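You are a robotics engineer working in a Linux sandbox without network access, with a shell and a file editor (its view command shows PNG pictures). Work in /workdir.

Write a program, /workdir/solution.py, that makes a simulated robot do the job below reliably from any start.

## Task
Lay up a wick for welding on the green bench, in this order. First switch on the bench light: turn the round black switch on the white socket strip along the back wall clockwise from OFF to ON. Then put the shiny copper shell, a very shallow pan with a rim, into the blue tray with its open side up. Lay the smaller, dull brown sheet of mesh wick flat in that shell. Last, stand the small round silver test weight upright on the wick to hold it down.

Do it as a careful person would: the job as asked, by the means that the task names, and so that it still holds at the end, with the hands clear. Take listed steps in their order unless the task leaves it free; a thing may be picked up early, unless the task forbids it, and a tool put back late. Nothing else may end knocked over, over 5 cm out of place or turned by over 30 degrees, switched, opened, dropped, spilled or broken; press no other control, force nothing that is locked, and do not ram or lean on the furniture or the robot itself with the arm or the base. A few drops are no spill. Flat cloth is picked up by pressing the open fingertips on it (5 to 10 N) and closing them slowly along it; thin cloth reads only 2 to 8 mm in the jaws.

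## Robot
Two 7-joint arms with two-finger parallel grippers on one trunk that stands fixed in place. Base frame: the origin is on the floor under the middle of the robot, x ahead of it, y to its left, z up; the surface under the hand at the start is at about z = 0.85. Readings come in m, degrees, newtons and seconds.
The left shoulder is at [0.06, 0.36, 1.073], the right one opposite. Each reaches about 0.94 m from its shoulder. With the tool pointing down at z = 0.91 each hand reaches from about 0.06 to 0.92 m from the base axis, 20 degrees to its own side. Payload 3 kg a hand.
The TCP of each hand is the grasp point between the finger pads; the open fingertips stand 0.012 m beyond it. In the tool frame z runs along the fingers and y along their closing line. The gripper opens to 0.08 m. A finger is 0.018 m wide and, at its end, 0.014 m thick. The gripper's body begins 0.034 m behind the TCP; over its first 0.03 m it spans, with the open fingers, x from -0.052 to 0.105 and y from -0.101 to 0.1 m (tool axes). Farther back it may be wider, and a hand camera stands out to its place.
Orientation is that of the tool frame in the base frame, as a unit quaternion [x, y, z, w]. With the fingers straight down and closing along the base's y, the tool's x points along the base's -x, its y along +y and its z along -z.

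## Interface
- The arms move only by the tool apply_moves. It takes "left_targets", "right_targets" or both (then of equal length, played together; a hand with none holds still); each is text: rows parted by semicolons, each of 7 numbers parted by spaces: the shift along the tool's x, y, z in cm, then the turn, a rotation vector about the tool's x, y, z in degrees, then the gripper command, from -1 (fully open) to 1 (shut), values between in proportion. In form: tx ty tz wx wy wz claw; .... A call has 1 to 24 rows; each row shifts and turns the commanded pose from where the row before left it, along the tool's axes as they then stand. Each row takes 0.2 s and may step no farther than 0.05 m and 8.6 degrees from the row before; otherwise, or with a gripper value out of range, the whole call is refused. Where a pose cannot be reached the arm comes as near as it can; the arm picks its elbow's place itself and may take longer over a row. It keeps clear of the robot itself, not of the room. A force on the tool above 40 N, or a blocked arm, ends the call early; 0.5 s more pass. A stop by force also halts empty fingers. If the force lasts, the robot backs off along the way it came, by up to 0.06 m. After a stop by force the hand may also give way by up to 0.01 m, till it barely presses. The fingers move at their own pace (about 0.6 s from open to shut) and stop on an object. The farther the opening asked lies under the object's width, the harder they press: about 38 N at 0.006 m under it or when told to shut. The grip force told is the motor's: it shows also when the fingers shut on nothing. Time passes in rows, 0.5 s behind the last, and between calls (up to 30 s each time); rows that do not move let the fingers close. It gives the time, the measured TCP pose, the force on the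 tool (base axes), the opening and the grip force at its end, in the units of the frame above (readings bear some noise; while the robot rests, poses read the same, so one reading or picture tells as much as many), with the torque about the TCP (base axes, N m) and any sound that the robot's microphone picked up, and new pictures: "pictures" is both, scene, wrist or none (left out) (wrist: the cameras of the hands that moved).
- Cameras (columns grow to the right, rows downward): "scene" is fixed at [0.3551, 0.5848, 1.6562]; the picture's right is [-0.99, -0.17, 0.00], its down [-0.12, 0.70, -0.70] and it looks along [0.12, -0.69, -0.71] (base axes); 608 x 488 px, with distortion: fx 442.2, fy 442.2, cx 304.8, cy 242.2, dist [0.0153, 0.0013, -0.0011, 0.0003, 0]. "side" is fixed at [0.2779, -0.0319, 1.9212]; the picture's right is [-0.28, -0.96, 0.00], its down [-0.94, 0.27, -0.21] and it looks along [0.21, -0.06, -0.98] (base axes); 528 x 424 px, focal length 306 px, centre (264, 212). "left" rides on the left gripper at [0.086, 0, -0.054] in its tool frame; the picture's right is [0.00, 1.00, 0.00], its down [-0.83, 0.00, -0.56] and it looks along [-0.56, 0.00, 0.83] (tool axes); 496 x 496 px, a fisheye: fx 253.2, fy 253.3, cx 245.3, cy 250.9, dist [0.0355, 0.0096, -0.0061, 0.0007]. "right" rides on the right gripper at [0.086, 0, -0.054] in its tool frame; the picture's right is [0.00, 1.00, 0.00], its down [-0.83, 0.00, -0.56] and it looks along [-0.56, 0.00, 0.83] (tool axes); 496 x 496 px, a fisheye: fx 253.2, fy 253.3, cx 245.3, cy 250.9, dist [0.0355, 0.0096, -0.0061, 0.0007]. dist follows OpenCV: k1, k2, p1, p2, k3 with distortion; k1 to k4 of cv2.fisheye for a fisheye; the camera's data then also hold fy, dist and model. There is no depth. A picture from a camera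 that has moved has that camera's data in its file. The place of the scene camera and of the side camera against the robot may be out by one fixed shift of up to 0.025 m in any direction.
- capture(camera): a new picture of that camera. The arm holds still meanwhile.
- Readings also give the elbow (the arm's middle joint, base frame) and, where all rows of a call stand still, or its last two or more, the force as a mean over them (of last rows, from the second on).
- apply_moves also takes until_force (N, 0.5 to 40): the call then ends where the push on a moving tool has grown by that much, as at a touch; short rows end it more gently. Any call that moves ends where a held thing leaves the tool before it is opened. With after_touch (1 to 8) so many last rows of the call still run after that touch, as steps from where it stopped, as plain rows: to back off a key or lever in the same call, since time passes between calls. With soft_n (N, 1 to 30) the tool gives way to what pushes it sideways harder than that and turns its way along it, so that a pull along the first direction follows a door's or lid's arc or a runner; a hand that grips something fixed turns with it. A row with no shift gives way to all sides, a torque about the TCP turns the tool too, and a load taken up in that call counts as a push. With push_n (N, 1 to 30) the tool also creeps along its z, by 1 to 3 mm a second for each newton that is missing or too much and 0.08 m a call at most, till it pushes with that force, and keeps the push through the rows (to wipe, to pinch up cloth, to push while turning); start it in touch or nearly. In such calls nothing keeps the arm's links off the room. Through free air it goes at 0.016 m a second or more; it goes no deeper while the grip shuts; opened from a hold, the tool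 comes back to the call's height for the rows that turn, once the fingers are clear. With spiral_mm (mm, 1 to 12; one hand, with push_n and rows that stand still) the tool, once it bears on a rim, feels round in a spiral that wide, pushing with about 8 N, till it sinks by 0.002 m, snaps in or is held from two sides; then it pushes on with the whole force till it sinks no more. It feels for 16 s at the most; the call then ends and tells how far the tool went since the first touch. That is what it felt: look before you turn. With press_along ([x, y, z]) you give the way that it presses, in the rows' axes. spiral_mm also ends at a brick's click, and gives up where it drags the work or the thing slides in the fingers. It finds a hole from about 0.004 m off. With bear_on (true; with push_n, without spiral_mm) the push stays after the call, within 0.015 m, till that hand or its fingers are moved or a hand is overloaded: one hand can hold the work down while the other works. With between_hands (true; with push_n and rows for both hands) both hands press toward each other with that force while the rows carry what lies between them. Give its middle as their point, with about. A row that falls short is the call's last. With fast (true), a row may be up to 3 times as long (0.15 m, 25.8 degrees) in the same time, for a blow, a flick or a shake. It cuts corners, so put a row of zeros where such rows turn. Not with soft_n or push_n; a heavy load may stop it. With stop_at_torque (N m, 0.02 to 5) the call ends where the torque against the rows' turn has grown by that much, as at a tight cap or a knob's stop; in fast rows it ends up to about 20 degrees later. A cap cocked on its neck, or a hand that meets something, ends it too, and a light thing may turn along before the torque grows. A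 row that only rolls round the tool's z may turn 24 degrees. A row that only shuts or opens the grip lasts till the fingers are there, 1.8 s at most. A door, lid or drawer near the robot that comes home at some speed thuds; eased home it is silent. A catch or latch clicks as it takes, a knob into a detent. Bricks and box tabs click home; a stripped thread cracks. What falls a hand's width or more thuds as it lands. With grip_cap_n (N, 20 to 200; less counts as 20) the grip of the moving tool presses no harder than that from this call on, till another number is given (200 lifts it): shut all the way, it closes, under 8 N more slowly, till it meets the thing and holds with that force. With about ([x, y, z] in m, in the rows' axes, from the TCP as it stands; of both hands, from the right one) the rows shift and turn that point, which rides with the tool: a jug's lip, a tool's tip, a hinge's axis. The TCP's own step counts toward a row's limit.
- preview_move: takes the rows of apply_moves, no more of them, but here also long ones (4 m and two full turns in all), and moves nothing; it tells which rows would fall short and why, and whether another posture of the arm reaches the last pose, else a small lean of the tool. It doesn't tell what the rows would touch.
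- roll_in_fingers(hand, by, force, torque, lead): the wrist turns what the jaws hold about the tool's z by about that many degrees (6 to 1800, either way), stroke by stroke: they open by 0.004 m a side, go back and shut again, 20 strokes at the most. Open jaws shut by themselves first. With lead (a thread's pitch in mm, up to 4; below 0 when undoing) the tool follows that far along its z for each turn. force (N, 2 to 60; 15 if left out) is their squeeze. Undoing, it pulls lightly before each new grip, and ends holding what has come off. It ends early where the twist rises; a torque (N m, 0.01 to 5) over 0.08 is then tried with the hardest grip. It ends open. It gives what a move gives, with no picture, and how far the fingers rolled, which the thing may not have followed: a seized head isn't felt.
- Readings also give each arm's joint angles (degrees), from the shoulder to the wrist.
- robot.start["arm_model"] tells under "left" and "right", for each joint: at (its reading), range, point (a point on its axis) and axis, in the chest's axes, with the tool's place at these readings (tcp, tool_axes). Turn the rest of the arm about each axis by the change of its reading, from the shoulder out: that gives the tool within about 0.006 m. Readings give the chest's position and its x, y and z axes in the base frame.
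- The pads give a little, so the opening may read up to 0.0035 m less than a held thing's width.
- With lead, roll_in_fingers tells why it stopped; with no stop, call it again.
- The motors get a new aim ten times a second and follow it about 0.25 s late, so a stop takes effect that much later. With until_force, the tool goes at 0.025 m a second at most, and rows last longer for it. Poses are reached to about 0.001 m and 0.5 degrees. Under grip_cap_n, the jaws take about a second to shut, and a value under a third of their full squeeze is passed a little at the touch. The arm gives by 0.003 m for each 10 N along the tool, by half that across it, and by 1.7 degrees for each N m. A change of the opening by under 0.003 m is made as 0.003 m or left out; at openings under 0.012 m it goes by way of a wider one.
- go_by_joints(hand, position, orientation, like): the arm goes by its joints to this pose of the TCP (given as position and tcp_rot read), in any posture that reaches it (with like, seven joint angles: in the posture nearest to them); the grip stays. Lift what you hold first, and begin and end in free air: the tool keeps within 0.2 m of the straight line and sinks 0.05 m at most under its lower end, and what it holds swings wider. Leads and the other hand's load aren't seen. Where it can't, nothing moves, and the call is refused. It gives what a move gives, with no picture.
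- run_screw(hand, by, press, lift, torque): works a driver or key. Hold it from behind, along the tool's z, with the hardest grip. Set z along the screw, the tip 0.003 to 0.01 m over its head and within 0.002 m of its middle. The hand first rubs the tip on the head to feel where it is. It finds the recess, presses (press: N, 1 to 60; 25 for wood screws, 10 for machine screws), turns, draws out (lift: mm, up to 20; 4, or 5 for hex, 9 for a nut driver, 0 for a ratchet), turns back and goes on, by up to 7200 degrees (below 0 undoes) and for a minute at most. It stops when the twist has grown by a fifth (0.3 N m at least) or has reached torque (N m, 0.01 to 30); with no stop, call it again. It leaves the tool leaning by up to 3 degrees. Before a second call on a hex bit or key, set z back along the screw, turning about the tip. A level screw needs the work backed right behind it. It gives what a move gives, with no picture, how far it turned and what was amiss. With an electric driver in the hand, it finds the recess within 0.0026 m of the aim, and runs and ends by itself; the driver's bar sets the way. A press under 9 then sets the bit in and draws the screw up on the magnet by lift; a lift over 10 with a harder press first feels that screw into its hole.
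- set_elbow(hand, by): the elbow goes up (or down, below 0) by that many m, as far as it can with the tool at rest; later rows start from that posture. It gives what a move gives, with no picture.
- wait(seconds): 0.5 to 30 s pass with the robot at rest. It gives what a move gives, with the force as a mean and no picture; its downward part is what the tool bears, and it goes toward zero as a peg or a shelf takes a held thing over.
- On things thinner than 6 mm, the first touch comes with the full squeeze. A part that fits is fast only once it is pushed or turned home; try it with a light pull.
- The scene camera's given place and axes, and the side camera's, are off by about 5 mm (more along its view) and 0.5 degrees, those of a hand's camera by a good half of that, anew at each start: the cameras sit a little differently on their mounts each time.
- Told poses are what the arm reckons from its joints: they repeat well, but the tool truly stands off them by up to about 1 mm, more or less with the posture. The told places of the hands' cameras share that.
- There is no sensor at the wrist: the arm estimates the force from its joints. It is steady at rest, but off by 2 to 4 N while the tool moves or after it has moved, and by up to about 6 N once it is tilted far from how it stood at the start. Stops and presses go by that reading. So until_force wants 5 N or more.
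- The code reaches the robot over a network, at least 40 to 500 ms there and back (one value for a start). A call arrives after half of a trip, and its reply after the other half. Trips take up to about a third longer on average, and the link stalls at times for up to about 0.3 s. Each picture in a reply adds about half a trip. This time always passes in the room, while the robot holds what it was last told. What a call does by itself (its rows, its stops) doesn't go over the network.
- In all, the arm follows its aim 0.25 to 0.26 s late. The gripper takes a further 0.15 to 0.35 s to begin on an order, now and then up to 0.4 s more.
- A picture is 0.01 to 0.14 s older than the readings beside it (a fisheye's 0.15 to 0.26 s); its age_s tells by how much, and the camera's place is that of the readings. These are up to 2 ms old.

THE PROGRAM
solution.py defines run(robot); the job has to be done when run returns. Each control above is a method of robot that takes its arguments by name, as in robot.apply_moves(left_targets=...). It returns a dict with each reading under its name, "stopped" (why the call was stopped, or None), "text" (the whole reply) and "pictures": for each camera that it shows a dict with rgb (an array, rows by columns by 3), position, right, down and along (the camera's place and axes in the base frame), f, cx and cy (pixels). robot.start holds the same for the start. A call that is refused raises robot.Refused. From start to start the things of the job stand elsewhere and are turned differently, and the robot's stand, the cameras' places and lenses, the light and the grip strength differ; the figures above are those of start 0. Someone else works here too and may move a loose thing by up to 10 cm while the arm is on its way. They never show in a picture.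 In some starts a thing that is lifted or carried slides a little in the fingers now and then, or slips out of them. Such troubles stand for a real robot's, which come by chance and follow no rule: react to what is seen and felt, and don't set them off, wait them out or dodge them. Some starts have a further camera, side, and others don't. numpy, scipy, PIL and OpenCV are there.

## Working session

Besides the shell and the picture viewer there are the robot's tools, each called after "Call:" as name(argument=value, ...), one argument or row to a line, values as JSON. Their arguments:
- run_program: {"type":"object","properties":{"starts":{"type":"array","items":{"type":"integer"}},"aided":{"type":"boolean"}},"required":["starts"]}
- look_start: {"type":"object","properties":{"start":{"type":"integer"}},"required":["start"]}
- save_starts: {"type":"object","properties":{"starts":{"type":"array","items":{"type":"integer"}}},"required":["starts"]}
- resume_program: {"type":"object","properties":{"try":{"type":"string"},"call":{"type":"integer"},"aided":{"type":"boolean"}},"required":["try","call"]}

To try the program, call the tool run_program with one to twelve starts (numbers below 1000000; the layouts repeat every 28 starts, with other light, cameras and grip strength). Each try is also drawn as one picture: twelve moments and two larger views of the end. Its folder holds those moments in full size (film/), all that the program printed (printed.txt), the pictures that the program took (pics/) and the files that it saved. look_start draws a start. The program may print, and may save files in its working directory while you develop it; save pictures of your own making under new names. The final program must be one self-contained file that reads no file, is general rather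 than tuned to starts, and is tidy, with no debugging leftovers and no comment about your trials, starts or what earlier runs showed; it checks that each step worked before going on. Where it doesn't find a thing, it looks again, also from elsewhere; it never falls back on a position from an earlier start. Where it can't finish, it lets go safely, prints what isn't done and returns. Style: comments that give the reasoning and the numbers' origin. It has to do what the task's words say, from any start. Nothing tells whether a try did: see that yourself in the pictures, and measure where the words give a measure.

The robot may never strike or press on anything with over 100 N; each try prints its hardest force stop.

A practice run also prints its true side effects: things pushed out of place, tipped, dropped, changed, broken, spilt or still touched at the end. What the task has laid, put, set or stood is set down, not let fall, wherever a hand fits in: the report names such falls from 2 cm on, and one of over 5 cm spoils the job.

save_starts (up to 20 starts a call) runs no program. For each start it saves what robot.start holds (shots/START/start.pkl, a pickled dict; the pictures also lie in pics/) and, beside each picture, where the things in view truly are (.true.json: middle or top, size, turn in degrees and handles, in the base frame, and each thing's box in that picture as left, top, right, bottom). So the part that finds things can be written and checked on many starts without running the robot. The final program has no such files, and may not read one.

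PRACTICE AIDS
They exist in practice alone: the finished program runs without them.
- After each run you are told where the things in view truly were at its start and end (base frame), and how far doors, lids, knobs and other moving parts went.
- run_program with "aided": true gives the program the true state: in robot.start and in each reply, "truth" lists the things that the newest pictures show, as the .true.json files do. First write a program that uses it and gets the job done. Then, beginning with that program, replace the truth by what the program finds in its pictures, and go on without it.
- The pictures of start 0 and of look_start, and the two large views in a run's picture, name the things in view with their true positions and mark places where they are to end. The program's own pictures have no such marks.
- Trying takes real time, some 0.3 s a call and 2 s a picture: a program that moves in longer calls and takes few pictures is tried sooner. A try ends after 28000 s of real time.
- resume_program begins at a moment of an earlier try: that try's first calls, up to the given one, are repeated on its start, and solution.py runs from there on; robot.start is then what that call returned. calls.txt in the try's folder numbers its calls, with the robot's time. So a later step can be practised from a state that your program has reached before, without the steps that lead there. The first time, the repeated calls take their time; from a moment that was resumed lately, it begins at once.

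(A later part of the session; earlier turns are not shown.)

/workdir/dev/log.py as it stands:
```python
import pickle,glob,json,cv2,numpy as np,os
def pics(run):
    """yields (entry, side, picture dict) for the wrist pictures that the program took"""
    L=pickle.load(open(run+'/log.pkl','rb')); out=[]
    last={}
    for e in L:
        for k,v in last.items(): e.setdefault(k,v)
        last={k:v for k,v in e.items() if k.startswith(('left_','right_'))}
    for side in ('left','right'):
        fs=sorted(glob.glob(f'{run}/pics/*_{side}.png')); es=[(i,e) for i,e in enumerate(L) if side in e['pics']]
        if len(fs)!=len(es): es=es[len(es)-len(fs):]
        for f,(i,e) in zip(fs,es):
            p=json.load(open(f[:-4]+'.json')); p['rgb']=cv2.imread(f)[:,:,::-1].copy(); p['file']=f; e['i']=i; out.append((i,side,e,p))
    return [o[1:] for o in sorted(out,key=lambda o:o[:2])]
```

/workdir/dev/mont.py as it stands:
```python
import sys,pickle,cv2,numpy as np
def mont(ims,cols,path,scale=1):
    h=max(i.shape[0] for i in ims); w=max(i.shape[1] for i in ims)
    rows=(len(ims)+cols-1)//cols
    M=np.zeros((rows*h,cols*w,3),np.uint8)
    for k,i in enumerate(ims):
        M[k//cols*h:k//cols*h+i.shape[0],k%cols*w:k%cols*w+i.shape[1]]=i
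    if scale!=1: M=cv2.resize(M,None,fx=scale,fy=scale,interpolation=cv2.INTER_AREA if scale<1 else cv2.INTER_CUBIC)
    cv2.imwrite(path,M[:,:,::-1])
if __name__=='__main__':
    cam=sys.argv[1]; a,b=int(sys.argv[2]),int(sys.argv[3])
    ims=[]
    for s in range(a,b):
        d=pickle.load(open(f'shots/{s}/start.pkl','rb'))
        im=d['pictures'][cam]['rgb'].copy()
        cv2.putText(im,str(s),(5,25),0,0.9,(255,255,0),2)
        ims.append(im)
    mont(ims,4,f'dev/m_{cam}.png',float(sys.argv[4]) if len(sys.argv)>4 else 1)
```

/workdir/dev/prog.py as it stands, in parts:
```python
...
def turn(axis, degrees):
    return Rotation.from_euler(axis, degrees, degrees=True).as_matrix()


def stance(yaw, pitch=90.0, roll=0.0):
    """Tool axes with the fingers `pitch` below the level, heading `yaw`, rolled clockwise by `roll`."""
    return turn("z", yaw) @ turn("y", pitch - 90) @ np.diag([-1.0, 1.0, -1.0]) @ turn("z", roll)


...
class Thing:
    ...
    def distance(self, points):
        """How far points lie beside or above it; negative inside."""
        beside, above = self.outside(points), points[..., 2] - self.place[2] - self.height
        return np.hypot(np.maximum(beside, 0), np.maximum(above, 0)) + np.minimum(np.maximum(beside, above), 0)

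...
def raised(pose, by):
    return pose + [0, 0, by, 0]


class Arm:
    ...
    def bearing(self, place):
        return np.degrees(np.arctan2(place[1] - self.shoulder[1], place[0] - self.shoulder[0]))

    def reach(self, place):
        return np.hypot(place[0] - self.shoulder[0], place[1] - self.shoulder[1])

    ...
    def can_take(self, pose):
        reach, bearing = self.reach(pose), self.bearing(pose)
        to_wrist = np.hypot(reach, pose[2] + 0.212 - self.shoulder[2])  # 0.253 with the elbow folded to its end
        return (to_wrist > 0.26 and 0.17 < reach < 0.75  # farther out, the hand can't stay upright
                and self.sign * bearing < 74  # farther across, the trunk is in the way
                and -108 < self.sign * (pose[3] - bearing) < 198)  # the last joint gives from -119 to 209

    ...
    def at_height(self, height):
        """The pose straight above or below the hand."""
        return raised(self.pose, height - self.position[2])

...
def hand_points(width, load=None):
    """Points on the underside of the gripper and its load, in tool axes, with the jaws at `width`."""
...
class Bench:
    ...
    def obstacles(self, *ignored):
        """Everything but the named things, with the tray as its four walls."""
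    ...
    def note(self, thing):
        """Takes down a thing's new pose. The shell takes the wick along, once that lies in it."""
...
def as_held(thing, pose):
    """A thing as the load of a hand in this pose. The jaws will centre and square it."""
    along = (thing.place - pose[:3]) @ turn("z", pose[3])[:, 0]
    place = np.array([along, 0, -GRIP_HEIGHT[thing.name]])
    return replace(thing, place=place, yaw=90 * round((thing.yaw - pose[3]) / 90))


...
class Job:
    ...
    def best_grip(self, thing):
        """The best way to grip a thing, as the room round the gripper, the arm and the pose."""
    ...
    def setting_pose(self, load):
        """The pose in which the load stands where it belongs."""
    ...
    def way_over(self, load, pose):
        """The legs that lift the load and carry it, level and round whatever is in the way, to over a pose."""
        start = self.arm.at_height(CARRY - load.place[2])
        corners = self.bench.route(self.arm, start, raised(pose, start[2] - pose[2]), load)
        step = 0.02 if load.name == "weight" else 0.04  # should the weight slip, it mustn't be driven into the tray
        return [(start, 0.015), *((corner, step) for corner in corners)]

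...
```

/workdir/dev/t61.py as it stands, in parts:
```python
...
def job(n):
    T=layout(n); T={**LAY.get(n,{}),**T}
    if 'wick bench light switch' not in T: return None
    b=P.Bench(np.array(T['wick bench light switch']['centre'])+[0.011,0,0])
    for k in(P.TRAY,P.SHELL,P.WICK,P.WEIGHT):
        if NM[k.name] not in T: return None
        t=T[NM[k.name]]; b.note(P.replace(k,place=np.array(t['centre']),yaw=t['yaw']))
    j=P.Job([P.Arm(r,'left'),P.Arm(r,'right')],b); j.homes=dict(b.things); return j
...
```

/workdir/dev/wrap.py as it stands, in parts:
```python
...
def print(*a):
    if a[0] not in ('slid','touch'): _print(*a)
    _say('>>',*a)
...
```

```bash
cd /workdir && cat dev/t61.py && cat dev/tr.py && cat dev/t48.py && cat src/z_dbg.py dev/wrap.py && ls runs | tail -15
```

```text
from off import *
import glob,json,pickle,time
class R:
    Refused=Exception
st=pickle.load(open('../shots/0/start.pkl','rb')); r=R(); r.start=st
def layout(n):
    T={}
    for f in sorted(glob.glob(f'../shots/{n}/pics/*.true.json')):
        d=json.load(open(f))
        for t in (d if isinstance(d,list) else d.get('things',[])):
            if 'centre' in t: T[t['name']]=t
    return T
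LAY=pickle.load(open('lay.pkl','rb'))
def job(n):
    T=layout(n); T={**LAY.get(n,{}),**T}
    if 'wick bench light switch' not in T: return None
    b=P.Bench(np.array(T['wick bench light switch']['centre'])+[0.011,0,0])
    for k in(P.TRAY,P.SHELL,P.WICK,P.WEIGHT):
        if NM[k.name] not in T: return None
        t=T[NM[k.name]]; b.note(P.replace(k,place=np.array(t['centre']),yaw=t['yaw']))
    j=P.Job([P.Arm(r,'left'),P.Arm(r,'right')],b); j.homes=dict(b.things); return j
if __name__=='__main__':
  for n in range(28):
    j=job(n)
    if j is None: print(n,'-'); continue
    b=j.bench; s=f'{n:2d}'
    for k in(P.SHELL,P.WICK,P.WEIGHT):
        j.step=k; t=b.things[k.name]
        room,arm,pose=j.best_grip(t)
        s+=f" | {k.name} {room*1000:5.1f} {arm.side[0] if arm else '-'} r{arm.reach(pose):.2f} sh{np.linalg.norm((pose[:3]-t.place)[:2])*1000:2.0f}" if arm else f' | {k.name} none'
        tr=b.things['tray']
        if k is not P.WEIGHT: b.note(P.replace(t,place=tr.place,yaw=tr.yaw))
    print(s)
import sys,re
run,a,b=sys.argv[1],int(sys.argv[2]),int(sys.argv[3]); n=0; full=len(sys.argv)>4
for l in open(f'/workdir/runs/{run}/trace.txt'):
    m=re.match(r'  \[(\d+)\]',l)
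    if m: n=int(m[1])
    if a<=n<=b and (full or not l.startswith('        fit')):
        l=re.sub(r'\s+',' ',l.strip()).replace('[ ','[')
        if not full: l=re.sub(r'(\d\.\d\d\d)\d',r'\1',l)
        print(l[:150])
from off import *
ims=[]
for spec in sys.argv[1:]:
    run,idx=spec.split(':'); idx=[int(i) for i in idx.split(',')]
    for e,a,v in views('../runs/'+run,idx):
        im=np.uint8(v.rgb).copy(); cv2.putText(im,f"{run} {e['i']}",(3,14),0,0.5,(255,255,0),1); ims.append(im)
        b=a.position+P.plan_grid((-0.008,-0.004),(0.008,0.004),0.002,P.TIP)@a.axes.T
        if a.width<0.02: print(run,e['i'],np.nanmean(v.sample(v.maps['copper'],b)),np.nanmean(v.sample(v.red,b)),v.sample(v.rgb,b).mean((0,1)),np.nanmean(v.sample(v.maps['blue'],b)))
mont(ims,4,'m.png',float(0.9))

_NM={'shell':'clean shell','wick':'mesh wick','tray':'wick tray','weight':'test weight'}
def _err(t):
    tt=T(_NM[t.name])
    return '' if not tt else f"err {((t.place[:2]-tt['centre'][:2])*1000).round(1)} z{(t.place[2]-tt['foot_top_z'][0])*1000:.1f} y{wrap(t.yaw-tt['yaw'],180):.1f} tilt{tt['tilt']} {'LYING' if t.toppled else ''}" if 'foot_top_z' in tt else '?'
_find=Bench.find
def _f(self,view,kind,near=None,foot=BENCH):
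    t,s=_find(self,view,kind,near,foot); _say(f'      find {kind.name} {s:.2f}',*((t.place,round(t.yaw,1),_err(t)) if t else ())); return t,s
Bench.find=_f
_fit=fit_outline
def fit_outline(view,thing,slack):
    t,s=_fit(view,thing,slack); _say(f'        fit {t.name} {s}',_err(t)); return t,s
def _log(cls,name,fmt):
    f=getattr(cls,name)
    def g(self,*a):
        r=f(self,*a); _say('    ',name,fmt(self,a,r)); return r
    setattr(cls,name,g)
_log(Bench,'update_on_shell',lambda s,a,r:f"{r} "+(f"{((s.things['wick'].place-s.things['shell'].place)@s.things['shell'].axes*1000).round(1)} {_err(s.things['wick'])}" if r else ''))
_log(Bench,'update_leaning',lambda s,a,r:f"{r} "+(_err(s.things[a[1].name]) if r else ''))
_log(Job,'next_action',lambda s,a,r:f"##### step {s.step.name}: {r[0].name} {r[1]}")
_log(Bench,'confirm',lambda s,a,r:f"{a[1].name} {r} "+_err(s.things[a[1].name]))
_log(Job,'aim',lambda s,a,r:f"{(a[0].place*1000).round(1)}")
_ja=Job.lay_up
def _lay(self):
    try: _ja(self)
    finally:
        s,w,g,t=(T(_NM[n]) for n in('shell','wick','weight','tray'))
        a=turn('z',s['yaw'])
        _print('END wick',((np.array(w['centre'])-s['centre'])@a*1000).round(1),'yaw',round(wrap(w['yaw']-s['yaw'],180)),'tilt',w['tilt'],'| weight',((np.array(g['centre'])-w['centre'])@a*1000).round(1),'tilt',g['tilt'],'| shell',((np.array(s['centre'])-t['centre'])@turn('z',t['yaw'])*1000).round(),s['tilt'])
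Job.lay_up=_lay

# ------------------------------------------------------------------ dev wrapper
import pickle as _pk, time as _time
np.set_printoptions(precision=4,suppress=True,linewidth=200)
_TR={}; _LOG=[]; _VERB=True
_OUT=None
def _say(*a):
    global _OUT
    _OUT=_OUT or open('trace.txt','w'); _print(*a,file=_OUT,flush=True)
import builtins; _print=builtins.print
def print(*a):
    if a[0] not in ('slid','touch'): _print(*a)
    _say('>>',*a)
def T(name): return _TR.get(name,{})
class _Proxy:
    def __init__(s,r):
        s._r=r; s.Refused=r.Refused; s.start=s._note('start',{},r.start)
    def _note(s,n,kw,rep):
        for t in rep.get('truth',[]) or []:
            if 'centre' in t: _TR[t['name']]=t
        d={k:v for k,v in rep.items() if k not in('pictures','arm_model')}; d['pics']=list(rep.get('pictures') or {}); d['call']=n; d['kw']=kw; d['known']=dict(_TR); _LOG.append(d)
        if _VERB and n not in('capture','start','preview_move'):
            h=kw.get('hand') or ('left' if 'left_targets' in kw else 'right')
            extra=[l[:90] for l in rep['text'].split('\n') if l and not l.startswith(('stops so far','pictures','left_','right_','chest','clock','left joints','right joints'))]
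            _say(f"  [{len(_LOG)-1}] {rep['clock']:.0f} {n[:5]} {h[0]} {np.array(rep[h+'_position'])} F{np.round(rep[h+'_ft_force']).astype(int)} w{rep[h+'_gripper_width']:.4f} q{np.round(rep[h+'_joint angles']).astype(int)}",*extra)
        return {k:v for k,v in rep.items() if k!='truth'}
    def __getattr__(s,n):
        f=getattr(s._r,n)
        return lambda **kw: s._note(n,kw,f(**kw))
_run=run
def run(robot):
    try: _run(_Proxy(robot))
    finally: _pk.dump(_LOG,open('log.pkl','wb'))
038_start5615
038_start5616
039_start5600
040_start7005
040_start7008
040_start7010
040_start7017
040_start7018
040_start7019
040_start7020
040_start7022
040_start7024
040_start7025
040_start7026
040_start7027
```

```bash
cd /workdir && cat src/d_things.py
```

```text
# ---------------------------------------------------------------------------------------------- the things, seen

@dataclass(frozen=True, eq=False)
class Thing:
    """A loose thing as a box. `place` is the middle of its underside, `yaw` the heading of its long side."""
    name: str
    colour: str
    length: float
    width: float
    height: float
    brim: float = 0.0  # height of the edge that makes its outline
    corner: float = 0.0  # radius of its upright edges
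    place: np.ndarray = None
    yaw: float = 0.0

    @property
    def axes(self):
        return turn("z", self.yaw)

    @property
    def toppled(self):
        return self.name == "weight" and self.length > self.height

    @property
    def span(self):
        """Its size along y; for a held thing, that is from jaw to jaw."""
        return abs(self.axes[1, :2]) @ [self.length, self.width]

    def outside(self, points):
        """How far points lie outside its footprint; negative inside."""
        beyond = np.abs((points - self.place) @ self.axes[:, :2]) - [self.length / 2, self.width / 2] + self.corner
        return np.linalg.norm(np.maximum(beyond, 0), axis=-1) + np.minimum(beyond.max(axis=-1), 0) - self.corner

    def distance(self, points):
        """How far points lie beside or above it; negative inside."""
        beside, above = self.outside(points), points[..., 2] - self.place[2] - self.height
        return np.hypot(np.maximum(beside, 0), np.maximum(above, 0)) + np.minimum(np.maximum(beside, above), 0)

    def outline(self):
        """Points round its underside."""
        along = np.linspace(-1, 1, 9)
        ring = [(a, b, 0) for end in (-1, 1) for t in along for a, b in ((end, t), (t, end))]
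        return self.place + (np.array(ring) * [self.length / 2, self.width / 2, 0]) @ self.axes.T


# Shell and wick both range from dark brown to white glare with the light, so their sizes tell them apart.
SHELL = Thing("shell", "copper", 0.090, 0.070, 0.0035, brim=0.0013)
WICK = Thing("wick", "copper", 0.076, 0.056, 0.0013, brim=0.0013)
TRAY = Thing("tray", "blue", 0.220, 0.160, 0.028, brim=0.025)
WEIGHT = Thing("weight", "grey", 0.029, 0.029, 0.044, corner=0.0145)
TOPPLED = Thing("weight", "grey", 0.044, 0.029, 0.029)  # the weight on its side, heading from foot to knob
STACK = SHELL.height + WICK.height
TRAY_FLOOR = BENCH + 0.004
TRAY_WALL = 0.006
SHELL_RIM = 0.003
PILLAR_PITCH = np.array([0.0145, 0.0176])  # of the 5 by 3 pillars in the shell, which the wick rests on
# The weight's body, neck and knob: height from, height to, radius.
WEIGHT_PARTS = [(0, 0.030, 0.0145), (0.028, 0.040, 0.004), (0.038, 0.044, 0.0102)]
WEIGHT_DISCS = [(0.044, 0.0102), (0.027, 0.0145)]  # height and radius of the knob's top and the body's shoulder


def box_corners(low, high):
    return np.array(list(itertools.product(*zip(low, high))))


class BenchView(View):
    """A view of the bench, with a map for each colour: 1 where it is, 0 where not, NaN where the hand hides it."""

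    def __init__(self, picture, arm):
        super().__init__(picture, arm.mount_error)
        if arm.tints is None:  # the camera's first view of the bench, from high up, gives its colour cast
            tints, middle = self.tints(), plan_grid((0.3, -0.3), (0.55, 0.2), 0.005, BENCH)
            arm.tints = [np.nanmedian(part, axis=(0, 1)) for part in (tints[GRIPPER_BODY], self.sample(tints, middle))]
        grey, mat = arm.tints
        self.shade = np.log(self.rgb.mean(axis=2) + 8)
        self.red, blue = np.moveaxis(self.tints() - grey, 2, 0)
        self.green = grey[0] - mat[0]  # about 0.33; copper lies about 0.45 to the other side of grey
        white = self.rgb[..., :2].min(axis=2) > 240  # glare on either metal
        tintless = np.minimum(2 + 2.5 * self.red / self.green, 2.5 - 8 * np.maximum(self.red, blue))
        # Each map passes 0.5 about halfway between the tint of its thing and that of the ground around it.
        maps = {"copper": np.maximum(0.5 + (self.red - 0.03) / 0.3, white),
                "blue": 0.5 + (blue - 0.22) / 0.25,
                "grey": np.maximum(tintless, white)}
        hidden = self.hidden_by(arm)
        self.maps = {name: np.where(hidden, np.nan, np.clip(m, 0, 1)).astype(np.float32) for name, m in maps.items()}

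    def hidden_by(self, arm):
        """The pixels taken up by the fingers, the gripper's body and the black outside the lens's circle."""
        hidden = np.ones(self.rgb.shape[:2], np.uint8)
        cv2.circle(hidden, np.round(self.centre).astype(int).tolist(), 272, 0, -1)
        gap = arm.width / 2
        parts = [box_corners([-0.010, gap - 0.001, -0.012], [0.011, gap + 0.016, 0.013]),
                 np.vstack([box_corners([-0.011, gap + 0.004, -0.012], [0.012, gap + 0.018, -0.008]),
                            box_corners([-0.011, gap + 0.010, -0.036], [0.015, gap + 0.040, -0.026])])]
        for part, mirror in itertools.product(parts, ([1, 1, 1], [1, -1, 1])):
            pixels = self.project(arm.position + (part * mirror) @ arm.axes.T)
            cv2.fillConvexPoly(hidden, cv2.convexHull(np.round(pixels).astype(np.int32)), 1)
        across = np.linspace(-0.2, 0.2, 41)
        edge = self.project(arm.position + np.outer(across, arm.axes[:, 1]) + arm.axes @ [0.026, 0, -0.035])
        cv2.fillPoly(hidden, [np.round([*edge, (700, 700), (-200, 700)]).astype(np.int32)], 1)
        return hidden > 0

    def shows(self, thing):
        """Whether the whole top of a thing is in view."""
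        return not np.isnan(self.sample(self.maps["grey"], thing.outline()[None] + thing.height * UP)).any()

    def share(self, colour, points):
        """How much of a colour there is at these points."""
        return np.nanmean(self.sample(self.maps[colour], points.reshape(1, -1, 3)))

    def hide(self, thing):
        """Counts what a thing covers as hidden."""
        corners = self.project(np.vstack([thing.outline(), thing.outline() + thing.height * UP]))
        cover = cv2.fillConvexPoly(np.zeros(self.rgb.shape[:2], np.uint8), cv2.convexHull(corners.astype(np.int32)), 1)
        for values in self.maps.values():
            values[cv2.dilate(cover, disc(5)) > 0] = np.nan


def plan_grid(low, high, step, height):
    x, y = np.meshgrid(np.arange(low[0], high[0], step), np.arange(low[1], high[1], step))
    return np.stack([x, y, np.full_like(x, height)], axis=-1)


def band(depth, inner, outer):
    """Template that answers 1 to a colour that fills `inner` inside an outline and none of `outer` outside it."""
    inside, outside = (-inner[1] < depth) & (depth < -inner[0]), (outer[0] < depth) & (depth < outer[1])
    return (inside / inside.sum() - outside / outside.sum()).astype(np.float32)


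def search_outline(view, kind, low, high, foot, allowed):
    """The pose between the corners `low` and `high` that fits a flat box best, with its score of up to 1."""
    step = 0.002 if kind.length < 0.1 else 0.004
    reach = np.hypot(kind.length, kind.width) / 2 + 5 * step
    grid = plan_grid(np.subtract(low, reach), np.add(high, reach), step, foot + 0.7 * kind.brim)
    seen = np.nan_to_num(view.sample(view.maps[kind.colour], grid), nan=0.5)
    span = np.arange(-int(reach / step), int(reach / step) + 1) * step
    x, y = np.meshgrid(span, span)
    barred = ~allowed(grid)
    best, best_score = None, -np.inf
    for yaw in range(0, 180, 5):
        cos, sin = np.cos(np.radians(yaw)), np.sin(np.radians(yaw))
        depth = np.maximum(abs(x * cos + y * sin) - kind.length / 2, abs(y * cos - x * sin) - kind.width / 2) / step
        score = cv2.filter2D(seen, -1, band(depth, (0.5, 3), (1, 3.5)), borderType=cv2.BORDER_REPLICATE) - barred
        cell = np.unravel_index(score.argmax(), score.shape)
        if score[cell] > best_score:
            best, best_score = replace(kind, place=np.append(grid[cell][:2], foot), yaw=float(yaw)), score[cell]
    return best, best_score


def fit_outline(view, guess, slack):
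    """Fits a flat box to its colour's edges, which may be `slack` off. Gives it and the share of each side seen.

    The sides come in the order +x, -x, +y, -y of the box.
    """
    half = np.array([guess.length, guess.width, 0]) / 2
    normals = np.repeat([[1.0, 0, 0], [-1, 0, 0], [0, 1, 0], [0, -1, 0]], 20, axis=0)
    tangents = np.cross(UP, normals)
    spots = normals * half + tangents * (half - 0.008) * np.tile(np.linspace(-1, 1, 20), 4)[:, None]  # not the corners
    pixel = 1000 * apart(guess.place, view.origin) / view.focal[0]  # its size there, in mm
    # How firmly x, y, z (mm) and yaw are held to the guess. The height may give a little, since from close by
    # the box's size tells its distance better than the camera's told place does.
    stiffness = np.array([0.05, 0.05, 3 * pixel, 0.05])

    def posed(change):
        return replace(guess, place=guess.place + change[:3] / 1000, yaw=guess.yaw + change[3])

    thing, change = guess, np.zeros(4)
    for reach in (slack, slack / 2, slack / 3):
        outward = normals @ thing.axes.T
        # A wall that faces the camera ends the outline at its foot, any other at its top.
        faces_camera = np.sum((view.origin - thing.place - spots @ thing.axes.T) * outward, axis=1) > 0
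        rim = spots + np.outer(~faces_camera, UP * thing.brim)
        offsets = np.linspace(-reach, reach, 41)
        probes = (thing.place + rim @ thing.axes.T)[:, None] + offsets[:, None] * outward[:, None]
        level = view.sample(view.maps[thing.colour], probes) - 0.5
        falls = (level[:, :-1] > 0) & (level[:, 1:] <= 0)
        found = np.flatnonzero(falls.any(axis=1))
        if len(found) < 12:
            return guess, np.zeros(4)
        index = np.where(falls, np.abs(offsets[:-1]), np.inf).argmin(axis=1)[found]
        share = level[found, index] / (level[found, index] - level[found, index + 1])
        sights = probes[found, index] + share[:, None] * (probes[found, index + 1] - probes[found, index]) - view.origin

        def misses(change):  # between each line of sight and its side; the colours bleed out by half a pixel
            trial = posed(change)
            across = np.cross(sights, tangents[found] @ trial.axes.T)
            gaps = np.sum((trial.place + rim[found] @ trial.axes.T - view.origin) * across, axis=1)
            return 1000 * gaps / np.linalg.norm(across, axis=1) + pixel / 2

        def costs(change):  # a miss of over half a pixel counts less and less, as it may be some other edge
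            return np.append(np.arcsinh(2 * misses(change) / pixel) * pixel / 2, stiffness * change)

        change = least_squares(costs, change).x
        thing = posed(change)
    agree = found[np.abs(misses(change)) < 0.5 + 1.2 * pixel]
    return posed(change * [1, 1, 0, 1]), np.bincount(agree // 20, minlength=4) / 20


def shows_pillars(view, shell):
    """Whether the shell lies bare and open side up: the pillars' places are then 3 to 7 times as rough as the rest."""
    spots = plan_grid((-0.036, -0.026), (0.036, 0.026), 0.0005, shell.height)
    shade = view.sample(view.shade, shell.place + spots @ shell.axes.T)
    rough = np.abs(cv2.GaussianBlur(shade, (0, 0), 1.6) - cv2.GaussianBlur(shade, (0, 0), 3.2))
    to_pillar = np.linalg.norm(wrap(spots[..., :2], PILLAR_PITCH), axis=-1)
    return np.median(rough[to_pillar < 0.002]) > 2 * np.median(rough[to_pillar > 0.006])


def search_on_shell(view, shell):
    """The likeliest pose of the wick on or against the shell, and the share of it that sticks out.

    Both have one colour. So the wick is where faint straight edges run round a smooth field, which takes in
    whatever copper there is outside the shell.
    """
    step, half, margin = 0.0005, 280, 100
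    span = np.arange(-half, half + 1) * step
    grid = shell.place + np.dstack(np.meshgrid(span, span)) @ shell.axes[:, :2].T + STACK * UP
    copper = view.sample(view.maps["copper"], grid)
    layers = np.dstack([cv2.medianBlur(np.nan_to_num(view.sample(view.shade, grid)), 5),  # without the mesh's holes
                        np.nan_to_num(2 * copper - 1) * (shell.outside(grid) > 0.0015),
                        cv2.dilate(np.isnan(copper).astype(np.float32), disc(4))])
    size, best = [round(WICK.width / step), round(WICK.length / step)], (-np.inf,)
    for yaw in range(-90, 90, 2):
        turned = cv2.warpAffine(layers, cv2.getRotationMatrix2D((half, half), yaw, 1), layers.shape[:2])
        shade, excess, hidden = cv2.split(turned)
        excess, sides = cv2.blur(excess, size[::-1]), []
        for axis in (0, 1):
            slope = ndimage.gaussian_filter1d(shade, 1.2, axis, order=1)
            slope = np.abs(ndimage.uniform_filter1d(slope, 15, 1 - axis))
            edge = np.where(hidden > 0, 0.2, slope / (slope + 0.025))  # a faint edge counts almost like a strong one
            edge = ndimage.uniform_filter1d(edge, size[1 - axis] - 6, 1 - axis)
            field = ndimage.uniform_filter1d(edge, 9, axis)  # taken 2 to 6 mm inside the edge
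            sides += [np.roll(edge, way * size[axis] // 2, axis) - np.roll(field, way * (size[axis] // 2 - 8), axis)
                      for way in (-1, 1)]
        score = (2 * excess + np.mean(sides, axis=0) + 0.5 * np.min(sides, axis=0))[margin:-margin, margin:-margin]
        row, column = np.add(np.unravel_index(score.argmax(), score.shape), margin)
        best = max(best, (score.max(), shell.yaw + yaw, span[column], span[row], excess[row, column]))
    _, yaw, x, y, excess = best
    return replace(WICK, place=shell.place + turn("z", yaw) @ [x, y, 0], yaw=yaw), excess


def steel(view, grid, on_mat):
    """Where a level grid of 1 mm shows steel in front of the mat.

    The floor and the welder are grey too. So is glare on the mat, and steel must stand out from the 7 cm around.
    """
    behind = view.origin + (grid - view.origin) * (BENCH - view.origin[2]) / (grid[..., 2:] - view.origin[2])
    odd = 0
    for layer in (view.red / view.green / 0.6, view.shade / 0.45, view.maps["grey"]):  # 1 is a plain difference
        values = np.nan_to_num(view.sample(layer.astype(np.float32), grid))
        coded = np.clip(60 + 14 * values, 0, 255).astype(np.uint8)  # so wide a median takes bytes only
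        odd = np.hypot(odd, (coded.astype(np.float32) - cv2.medianBlur(coded, 71)) / 14)
    return np.nan_to_num(view.sample(view.maps["grey"], grid) * np.minimum(odd, 1), nan=0.2) * on_mat(behind)


def search_upright(view, low, high, foot, allowed, on_mat):
    """The likeliest place of the upright weight, with its score of up to 1.

    Its sides mirror whatever it stands on. Only the top of its knob and its shoulder look grey.
    """
    distance, score = np.hypot(*np.mgrid[-22:23, -22:23]), 0  # in mm
    for (height, radius), inner, outer, share in zip(WEIGHT_DISCS, (11, 4), ((5.5, 10), (0.5, 4.5)), (0.6, 0.4)):
        grid = plan_grid(np.subtract(low, 0.03), np.add(high, 0.03), 0.001, foot + height)
        template = band(distance - 1000 * radius, (0.5, inner), outer)
        score += share * cv2.filter2D(steel(view, grid, on_mat), -1, template)
    score -= ~allowed(grid)
    cell = np.unravel_index(score.argmax(), score.shape)
    return replace(WEIGHT, place=np.append(grid[cell][:2], foot)), score[cell]


def outside_toppled(offsets, yaw):
    """How far points lie outside the toppled weight's outline, in mm; `offsets` are taken from its middle."""
    along, across, _ = np.moveaxis(offsets @ turn("z", yaw) + [TOPPLED.length / 2, 0, 0], -1, 0)
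    return 1000 * np.min([np.max([start - along, along - end, abs(across) - radius], axis=0)
                          for start, end, radius in WEIGHT_PARTS], axis=0)


def search_weight(view, low, high, foot, allowed, on_mat):
    """The likeliest pose of the weight, upright or toppled, with its score of up to 1."""
    upright, score = search_upright(view, low, high, foot, allowed, on_mat)  # this answers to a toppled one too
    grid = plan_grid(upright.place - 0.065, upright.place + 0.065, 0.001, foot + TOPPLED.height / 2)
    seen, offsets, fits = steel(view, grid, on_mat), plan_grid((-0.034, -0.034), (0.0345, 0.0345), 0.001, 0), []
    for yaw in range(0, 360, 6):
        fit = cv2.matchTemplate(seen, band(outside_toppled(offsets, yaw), (0.5, 8), (0.5, 6)), cv2.TM_CCORR)
        fits.append((fit.max(), yaw, *np.add(np.unravel_index(fit.argmax(), fit.shape), 34)))
    fit, yaw, row, column = max(fits)
    toppled = replace(TOPPLED, place=np.append(grid[row, column, :2], foot), yaw=float(yaw))
    # Seen at a slant, the two discs of the upright weight make much the same shape. So what decides is whether
    # there is steel where only the toppled one would have it.
    sights = (grid - view.origin) / np.linalg.norm(grid - view.origin, axis=-1, keepdims=True)
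    telling = outside_toppled(grid - toppled.place, yaw) < -1
    for height, radius in WEIGHT_DISCS:
        telling &= np.linalg.norm(np.cross(sights, upright.place + height * UP - view.origin), axis=-1) > radius + 0.001
    lies = fit > max(0.55, score - 0.1) and seen[telling].sum() > 0.7 * telling.sum() + 10
    return (toppled, fit) if lies else (upright, score)
```

```bash
cd /workdir && grep -n "#####\|>>" runs/040_start7025/trace.txt | cut -c1-150 | head -30; python dev/tr.py 040_start7025 0 400 | grep -n "#####" | head -12
```

```text
44:     next_action ##### step shell: shell None
79:>> With the shell: the shell slipped out of the fingers
88:     next_action ##### step shell: shell (array([ 0.3737, -0.0722,  0.85  ]), np.float64(174.97209461303262))
108:     next_action ##### step shell: shell None
153:>> With the shell: the shell slipped out of the fingers
162:     next_action ##### step shell: shell None
192:>> With the shell: the shell slipped out of the fingers
201:     next_action ##### step shell: shell None
241:     next_action ##### step wick: wick None
265:>> With the wick: the wick slipped out of the fingers
281:     next_action ##### step wick: wick None
305:>> With the wick: the wick slipped out of the fingers
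318:     next_action ##### step wick: wick (array([0.3842, 0.0946, 0.854 ]), np.float64(18.27137361002003))
329:>> With the wick: the wick isn't under the fingertips
360:     next_action ##### step wick: wick (array([0.3832, 0.0946, 0.854 ]), np.float64(18.224208316986612))
383:     next_action ##### step wick: wick (array([0.3842, 0.0947, 0.854 ]), np.float64(18.32088607359065))
403:     next_action ##### step wick: wick (array([0.3847, 0.0958, 0.854 ]), np.float64(18.30754544546623))
426:     next_action ##### step wick: wick (array([0.3846, 0.0959, 0.854 ]), np.float64(18.302139042693177))
449:     next_action ##### step wick: wick (array([0.383 , 0.0959, 0.854 ]), np.float64(18.024531170406043))
469:     next_action ##### step wick: wick (array([0.3832, 0.0951, 0.854 ]), np.float64(17.95932702511475))
489:     next_action ##### step wick: wick (array([0.3838, 0.0951, 0.854 ]), np.float64(18.157998931746327))
509:     next_action ##### step wick: wick (array([0.384 , 0.0952, 0.854 ]), np.float64(18.329550900821605))
529:     next_action ##### step wick: wick (array([0.3848, 0.0959, 0.854 ]), np.float64(18.411425748950872))
549:     next_action ##### step wick: wick (array([0.3848, 0.0963, 0.854 ]), np.float64(18.367753846688338))
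572:     next_action ##### step wick: wick (array([0.3848, 0.0962, 0.854 ]), np.float64(18.287582896708695))
595:     next_action ##### step wick: wick (array([0.3848, 0.0964, 0.854 ]), np.float64(18.39267088665415))
618:     next_action ##### step wick: wick (array([0.3849, 0.0961, 0.854 ]), np.float64(18.289725652608738))
638:     next_action ##### step wick: wick (array([0.3847, 0.0962, 0.854 ]), np.float64(18.20938339086829))
658:     next_action ##### step wick: wick (array([0.385 , 0.0964, 0.854 ]), np.float64(18.186984821756013))
678:     next_action ##### step wick: wick (array([0.3849, 0.0965, 0.854 ]), np.float64(18.181131427430472))
38:next_action ##### step shell: shell None
76:next_action ##### step shell: shell (array([0.373, -0.072, 0.85 ]), np.float64(174.9729461303262))
93:next_action ##### step shell: shell None
141:next_action ##### step shell: shell None
174:next_action ##### step shell: shell None
207:next_action ##### step wick: wick None
239:next_action ##### step wick: wick None
269:next_action ##### step wick: wick (array([0.384, 0.094, 0.854 ]), np.float64(18.2717361002003))
301:next_action ##### step wick: wick (array([0.383, 0.094, 0.854 ]), np.float64(18.22408316986612))
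320:next_action ##### step wick: wick (array([0.384, 0.094, 0.854 ]), np.float64(18.3208607359065))
336:next_action ##### step wick: wick (array([0.384, 0.095, 0.854 ]), np.float64(18.3074544546623))
355:next_action ##### step wick: wick (array([0.384, 0.095, 0.854 ]), np.float64(18.30239042693177))
```

```bash
cd /workdir && python dev/tr.py 040_start7017 0 400 | awk '/#####/{n++} n>=1 && n<=3' | head -70; cat dev/off.py
```

```text
next_action ##### step shell: shell None
[34] 72 apply l [0.311 -0.047 1.100] F[1 1 -1] w0.079 q[54 -13 4 129 1 64 57]
[35] 76 go_by l [0.310 0.539 1.219] F[1 -1 0] w0.079 q[-35 -45 -1 137 -1 88 -15]
[36] 78 go_by r [0.423 -0.334 1.12 ] F[-2 -3 -4] w0.080 q[4 -35 0 145 0 70 2]
[37] 80 apply r [0.423 -0.334 0.961] F[-3 -2 -1] w0.080 q[4 -22 0 160 0 43 2]
[38] 81 apply r [0.423 -0.334 0.962 ] F[-3 -2 -1] w0.080 q[4 -22 0 160 0 43 2]
find shell 0.93 [0.423 -0.335 0.85 ] 1.7 err [0.1 0.7] z0.0 y-0.3 tilt0
[39] 82 apply r [0.423 -0.335 0.962] F[-4 -1 -2] w0.080 q[4 -22 0 160 0 43 2]
[40] 83 apply r [0.423 -0.336 0.902] F[-2 -2 -1] w0.080 q[4 -13 0 162 0 30 2]
[41] 84 apply r [0.423 -0.336 0.902] F[-2 -3 -1] w0.080 q[4 -13 0 163 0 30 2]
find shell 0.68 [0.486 -0.278 0.85 ] 3.6 err [-0.1 0.9] z0.0 y0.6 tilt0
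>> With the shell: the shell isn't where it was seen
[42] 86 apply r [0.423 -0.335 0.922] F[-1 -2 -3] w0.080 q[4 -16 0 162 0 34 2]
[43] 87 apply r [0.423 -0.335 0.935] F[-1 0 -1] w0.080 q[4 -19 0 162 0 37 2]
[44] 89 apply r [0.488 -0.278 0.934] F[-3 -3 -2] w0.080 q[6 -6 4 148 1 38 9]
[45] 90 apply r [0.488 -0.278 0.934] F[-3 -4 -1] w0.080 q[6 -6 4 149 1 38 8]
confirm tray False err [0.2 1.5] z0.0 y0.5 tilt0
find tray 0.17
find shell 0.95 [0.486 -0.278 0.85 ] 3.4 err [-0.2 0.8] z0.0 y0.4 tilt0
next_action ##### step shell: shell None
[46] 91 apply r [0.486 -0.278 0.961] F[-2 -2 -2] w0.080 q[7 -10 4 148 1 42 7]
[47] 92 apply r [0.486 -0.278 0.962 ] F[-2 -2 -1] w0.080 q[7 -10 4 148 1 42 7]
find shell 0.94 [0.486 -0.278 0.85 ] 3.4 err [-0.2 0.6] z0.0 y0.4 tilt0
[48] 94 apply r [0.487 -0.278 0.902 ] F[-2 -1 -1] w0.080 q[6 -2 4 150 0 32 7]
[49] 95 apply r [0.487 -0.278 0.901] F[-3 0 -2] w0.080 q[6 -2 4 150 0 32 7]
find shell 0.96 [0.487 -0.278 0.85 ] 3.5 err [0.3 0.5] z0.0 y0.5 tilt0
[50] 97 apply r [0.487 -0.278 0.870] F[-1 -2 -1] w0.080 q[6 3 4 150 -2 27 8]
[51] 98 apply r [0.487 -0.278 0.870] F[-1 -2 -1] w0.080 q[6 3 4 150 -2 27 8]
find shell 0.93 [0.487 -0.278 0.85 ] 3.5 err [0.3 0.6] z0.0 y0.5 tilt0
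[52] 101 apply r [0.487 -0.278 0.862] F[-2 -4 -1] w0.080 q[6 5 4 150 -1 25 8] stopped in row 11 (right hand): the force on the tool changed by as much
[53] 102 apply r [0.487 -0.278 0.862] F[-2 -4 -1] w0.080 q[6 5 4 150 -1 25 8]
find shell 0.87 [0.487 -0.278 0.85 ] 3.2 err [0.6 0.6] z0.0 y0.2 tilt0
>> With the shell: no clear way across the bench
[54] 106 apply r [0.486 -0.278 0.882] F[0 -3 -2] w0.080 q[6 1 4 150 0 28 7]
[55] 107 apply r [0.487 -0.278 0.934] F[0 0 -2] w0.080 q[6 -6 4 149 1 37 7]
[56] 108 apply r [0.487 -0.278 0.934] F[0 0 -2] w0.080 q[6 -6 4 149 1 37 7]
confirm tray False err [0.2 1.5] z0.0 y0.5 tilt0
find tray 0.17
find shell 0.95 [0.487 -0.278 0.85 ] 3.4 err [0. 0.8] z0.0 y0.4 tilt0
next_action ##### step shell: shell None
[57] 109 apply r [0.487 -0.277 0.961] F[-1 -2 -3] w0.080 q[6 -10 4 147 1 42 7]
[58] 110 apply r [0.487 -0.278 0.962 ] F[-1 -2 -2] w0.080 q[6 -10 4 147 1 42 7]
find shell 0.95 [0.486 -0.278 0.85 ] 3.3 err [-0.1 0.7] z0.0 y0.3 tilt0
[59] 112 apply r [0.487 -0.278 0.902] F[-2 -3 -1] w0.080 q[6 -2 5 150 0 32 7]
[60] 113 apply r [0.487 -0.278 0.902] F[-2 -3 -1] w0.080 q[6 -2 4 150 0 32 7]
find shell 0.95 [0.487 -0.278 0.85 ] 3.4 err [0.3 0.7] z0.0 y0.4 tilt0
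[61] 115 apply r [0.487 -0.278 0.869] F[-2 -1 -1] w0.080 q[6 3 4 150 0 26 8]
[62] 116 apply r [0.487 -0.278 0.870] F[-2 -1 -1] w0.080 q[6 3 4 150 -1 26 8]
find shell 0.92 [0.487 -0.278 0.85 ] 3.3 err [0.6 0.7] z0.0 y0.3 tilt0
[63] 119 apply r [0.488 -0.278 0.862] F[-2 -2 0] w0.080 q[6 5 4 150 -1 26 8] stopped in row 11 (right hand): the force on the tool changed by as much 
[64] 120 apply r [0.488 -0.278 0.862] F[-3 -2 0] w0.080 q[6 5 4 150 -1 26 8]
find shell 0.88 [0.487 -0.278 0.85 ] 3.5 err [0.5 0.4] z0.0 y0.5 tilt0
[65] 121 apply r [0.488 -0.278 0.867] F[-2 -1 -2] w0.080 q[6 4 4 150 -1 26 8]
[66] 124 apply r [0.488 -0.278 0.862] F[-2 -2 -1] w0.080 q[6 5 4 150 0 25 8] stopped in row 11 (right hand): the force on the tool changed by as much 
[67] 125 apply r [0.488 -0.278 0.862] F[-2 -2 -1] w0.080 q[6 5 4 150 0 25 8]
[68] 126 apply r [0.488 -0.278 0.867] F[-3 -3 -4] w0.080 q[6 4 5 150 0 26 7]
[69] 129 apply r [0.488 -0.278 0.862] F[-2 -2 -1] w0.080 q[6 5 4 150 -1 26 8] stopped in row 9 (right hand): the force on the tool changed by as much 
[70] 130 apply r [0.488 -0.278 0.862] F[-3 -2 -1] w0.080 q[6 5 4 150 -1 26 8]
[71] 131 apply r [0.488 -0.278 0.867] F[-1 -1 -3] w0.080 q[6 4 4 150 -1 26 8]
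[72] 134 apply r [0.488 -0.278 0.862] F[0 -3 0] w0.080 q[6 5 4 150 -1 25 8] stopped in row 11 (right hand): the force on the tool changed by as much a
[73] 135 apply r [0.488 -0.278 0.862] F[0 -3 -1] w0.080 q[6 5 4 150 -1 25 8]
>> With the shell: no clear way across the bench
[74] 138 apply r [0.488 -0.278 0.882] F[-1 -1 -2] w0.080 q[6 2 5 150 0 29 7]
[75] 139 apply r [0.487 -0.278 0.934] F[0 -1 -4] w0.080 q[6 -6 5 149 1 37 7]
[76] 141 apply r [0.488 -0.279 1.100] F[0 -2 -4] w0.080 q[6 -21 4 136 2 64 6]
[77] 142 go_by l [0.310 0.539 1.219] F[-1 1 -1] w0.079 q[-34 -45 -1 137 -1 88 -15]
[78] 146 go_by r [0.442 -0.239 1.120] F[-1 -3 -2] w0.080 q[24 -28 -6 139 -3 69 -118]
[79] 148 apply r [0.443 -0.238 0.934] F[-2 -2 -1] w0.080 q[25 -12 -8 155 -3 37 -119]
[80] 149 apply r [0.443 -0.238 0.934] F[-2 -2 -1] w0.080 q[25 -12 -8 155 -3 37 -119]
confirm tray False err [0.2 1.5] z0.0 y0.5 tilt0
import sys; sys.path.insert(0,'/workdir/dev')
import numpy as np, cv2
import prog as P
P._say=lambda *a:None
from log import pics
from mont import mont
np.set_printoptions(precision=4,suppress=True,linewidth=200)
NM={'shell':'clean shell','wick':'mesh wick','tray':'wick tray','weight':'test weight'}
class FA(P.Arm):
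    def __init__(s,side):
        s.side=side; s.mount_error=np.zeros(3); s.pad_pictures=[]; s.tints=None
def views(run,only=None):
    A={s:FA(s) for s in('left','right')}
    for side,e,p in pics(run):
        a=A[side]; a.read(e)
        for k in('position','right','down','along'): p[k]=np.array(p[k])
        a.calibrate(p)
        if e['i']>0 and a.axes[2,2]<-0.3 and (a.tints is not None or a.axes[2,2]<-0.99):
            if a.tints is None or only is None or e['i'] in only:
                v=P.BenchView(p,a); v.file=p['file']
                if only is None or e['i'] in only: yield e,a,v
def true(e,name):
    t=e['known'].get(NM[name])
    k={'shell':P.SHELL,'wick':P.WICK,'tray':P.TRAY,'weight':P.WEIGHT}[name]
    return P.replace(k,place=np.array([*t['centre'][:2],t['foot_top_z'][0]]),yaw=t['yaw'])
def draw(v,things,zoom=3,box=None,img=None):
    im=cv2.resize(np.uint8(v.rgb if img is None else img),None,fx=zoom,fy=zoom,interpolation=cv2.INTER_CUBIC)
    for t,c in things:
        for h in(0,t.height):
            for q in v.project(t.outline()+h*P.UP): cv2.circle(im,tuple(np.round((q+.5)*zoom-.5).astype(int)),1,c,-1)
    if box: im=im[box[1]*zoom:box[3]*zoom,box[0]*zoom:box[2]*zoom]
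    return im
```

```bash
cd /workdir/dev && cat > t81.py <<'E'
from t61 import *
j=job(17); b=j.bench
b.note(P.replace(b.things['shell'],place=np.array([0.487,-0.278,0.85]),yaw=3.3))
print(b.things['tray'].place,b.things['tray'].yaw,[ (t.name,t.place.round(3)) for t in b.things.values()])
print([(w.name,w.place.round(3),w.length,w.width) for w in b.welder[:3]])
t=b.things['shell']
room,arm,pose=j.best_grip(t); print(room,arm.side,pose)
arm.position=pose[:3]; arm.axes=P.stance(pose[3]); j.arm=arm
load=P.as_held(t,pose); sp=j.setting_pose(load); print('set',sp,arm.bearing(sp),arm.reach(sp))
start=arm.at_height(P.CARRY-load.place[2]); end=P.raised(sp,start[2]-sp[2])
pts=P.hand_points(load.span,load)
print(b.room(start,pts,'shell'),b.room(end,pts,'shell'),arm.can_take(start),arm.can_take(end))
for o in b.obstacles('shell'):
    cloud = start[:3] + pts @ (P.turn("z", start[3]) @ P.stance(0)).T
    print(o.name,o.distance(cloud).min().round(4))
try: print(j.way_over(load,sp))
except P.Trouble as e: print(e)
E
python t81.py
```

```text
[0.454 0.216 0.85 ] -168.0 [('tray', array([0.454, 0.216, 0.85 ])), ('shell', array([ 0.487, -0.278,  0.85 ])), ('wick', array([ 0.366, -0.106,  0.85 ])), ('weight', array([ 0.242, -0.04 ,  0.85 ]))]
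[('box', array([ 0.681, -0.22 ,  0.85 ]), 0.243, 0.222), ('power knob', array([ 0.545, -0.22 ,  0.85 ]), 0.02999999999999997, 0.04000000000000001), ('feet', array([ 0.681, -0.218,  0.85 ]), 0.243, 0.273)]
0.010039834265821935 right [ 0.487 -0.278  0.862  3.3  ]
set [ 0.454  0.216  0.866 12.   ] 55.61537558593343 0.6978363848352993
[-0.0045] [0.0277] True True
box 0.0189
power knob 0.0005
feet 0.043
base plate 0.0451
head 0.0806
lever 0.1636
wick 0.1068
weight 0.2403
tray 0.3453
tray 0.4633
tray 0.3117
tray 0.3111
no clear way across the bench
```

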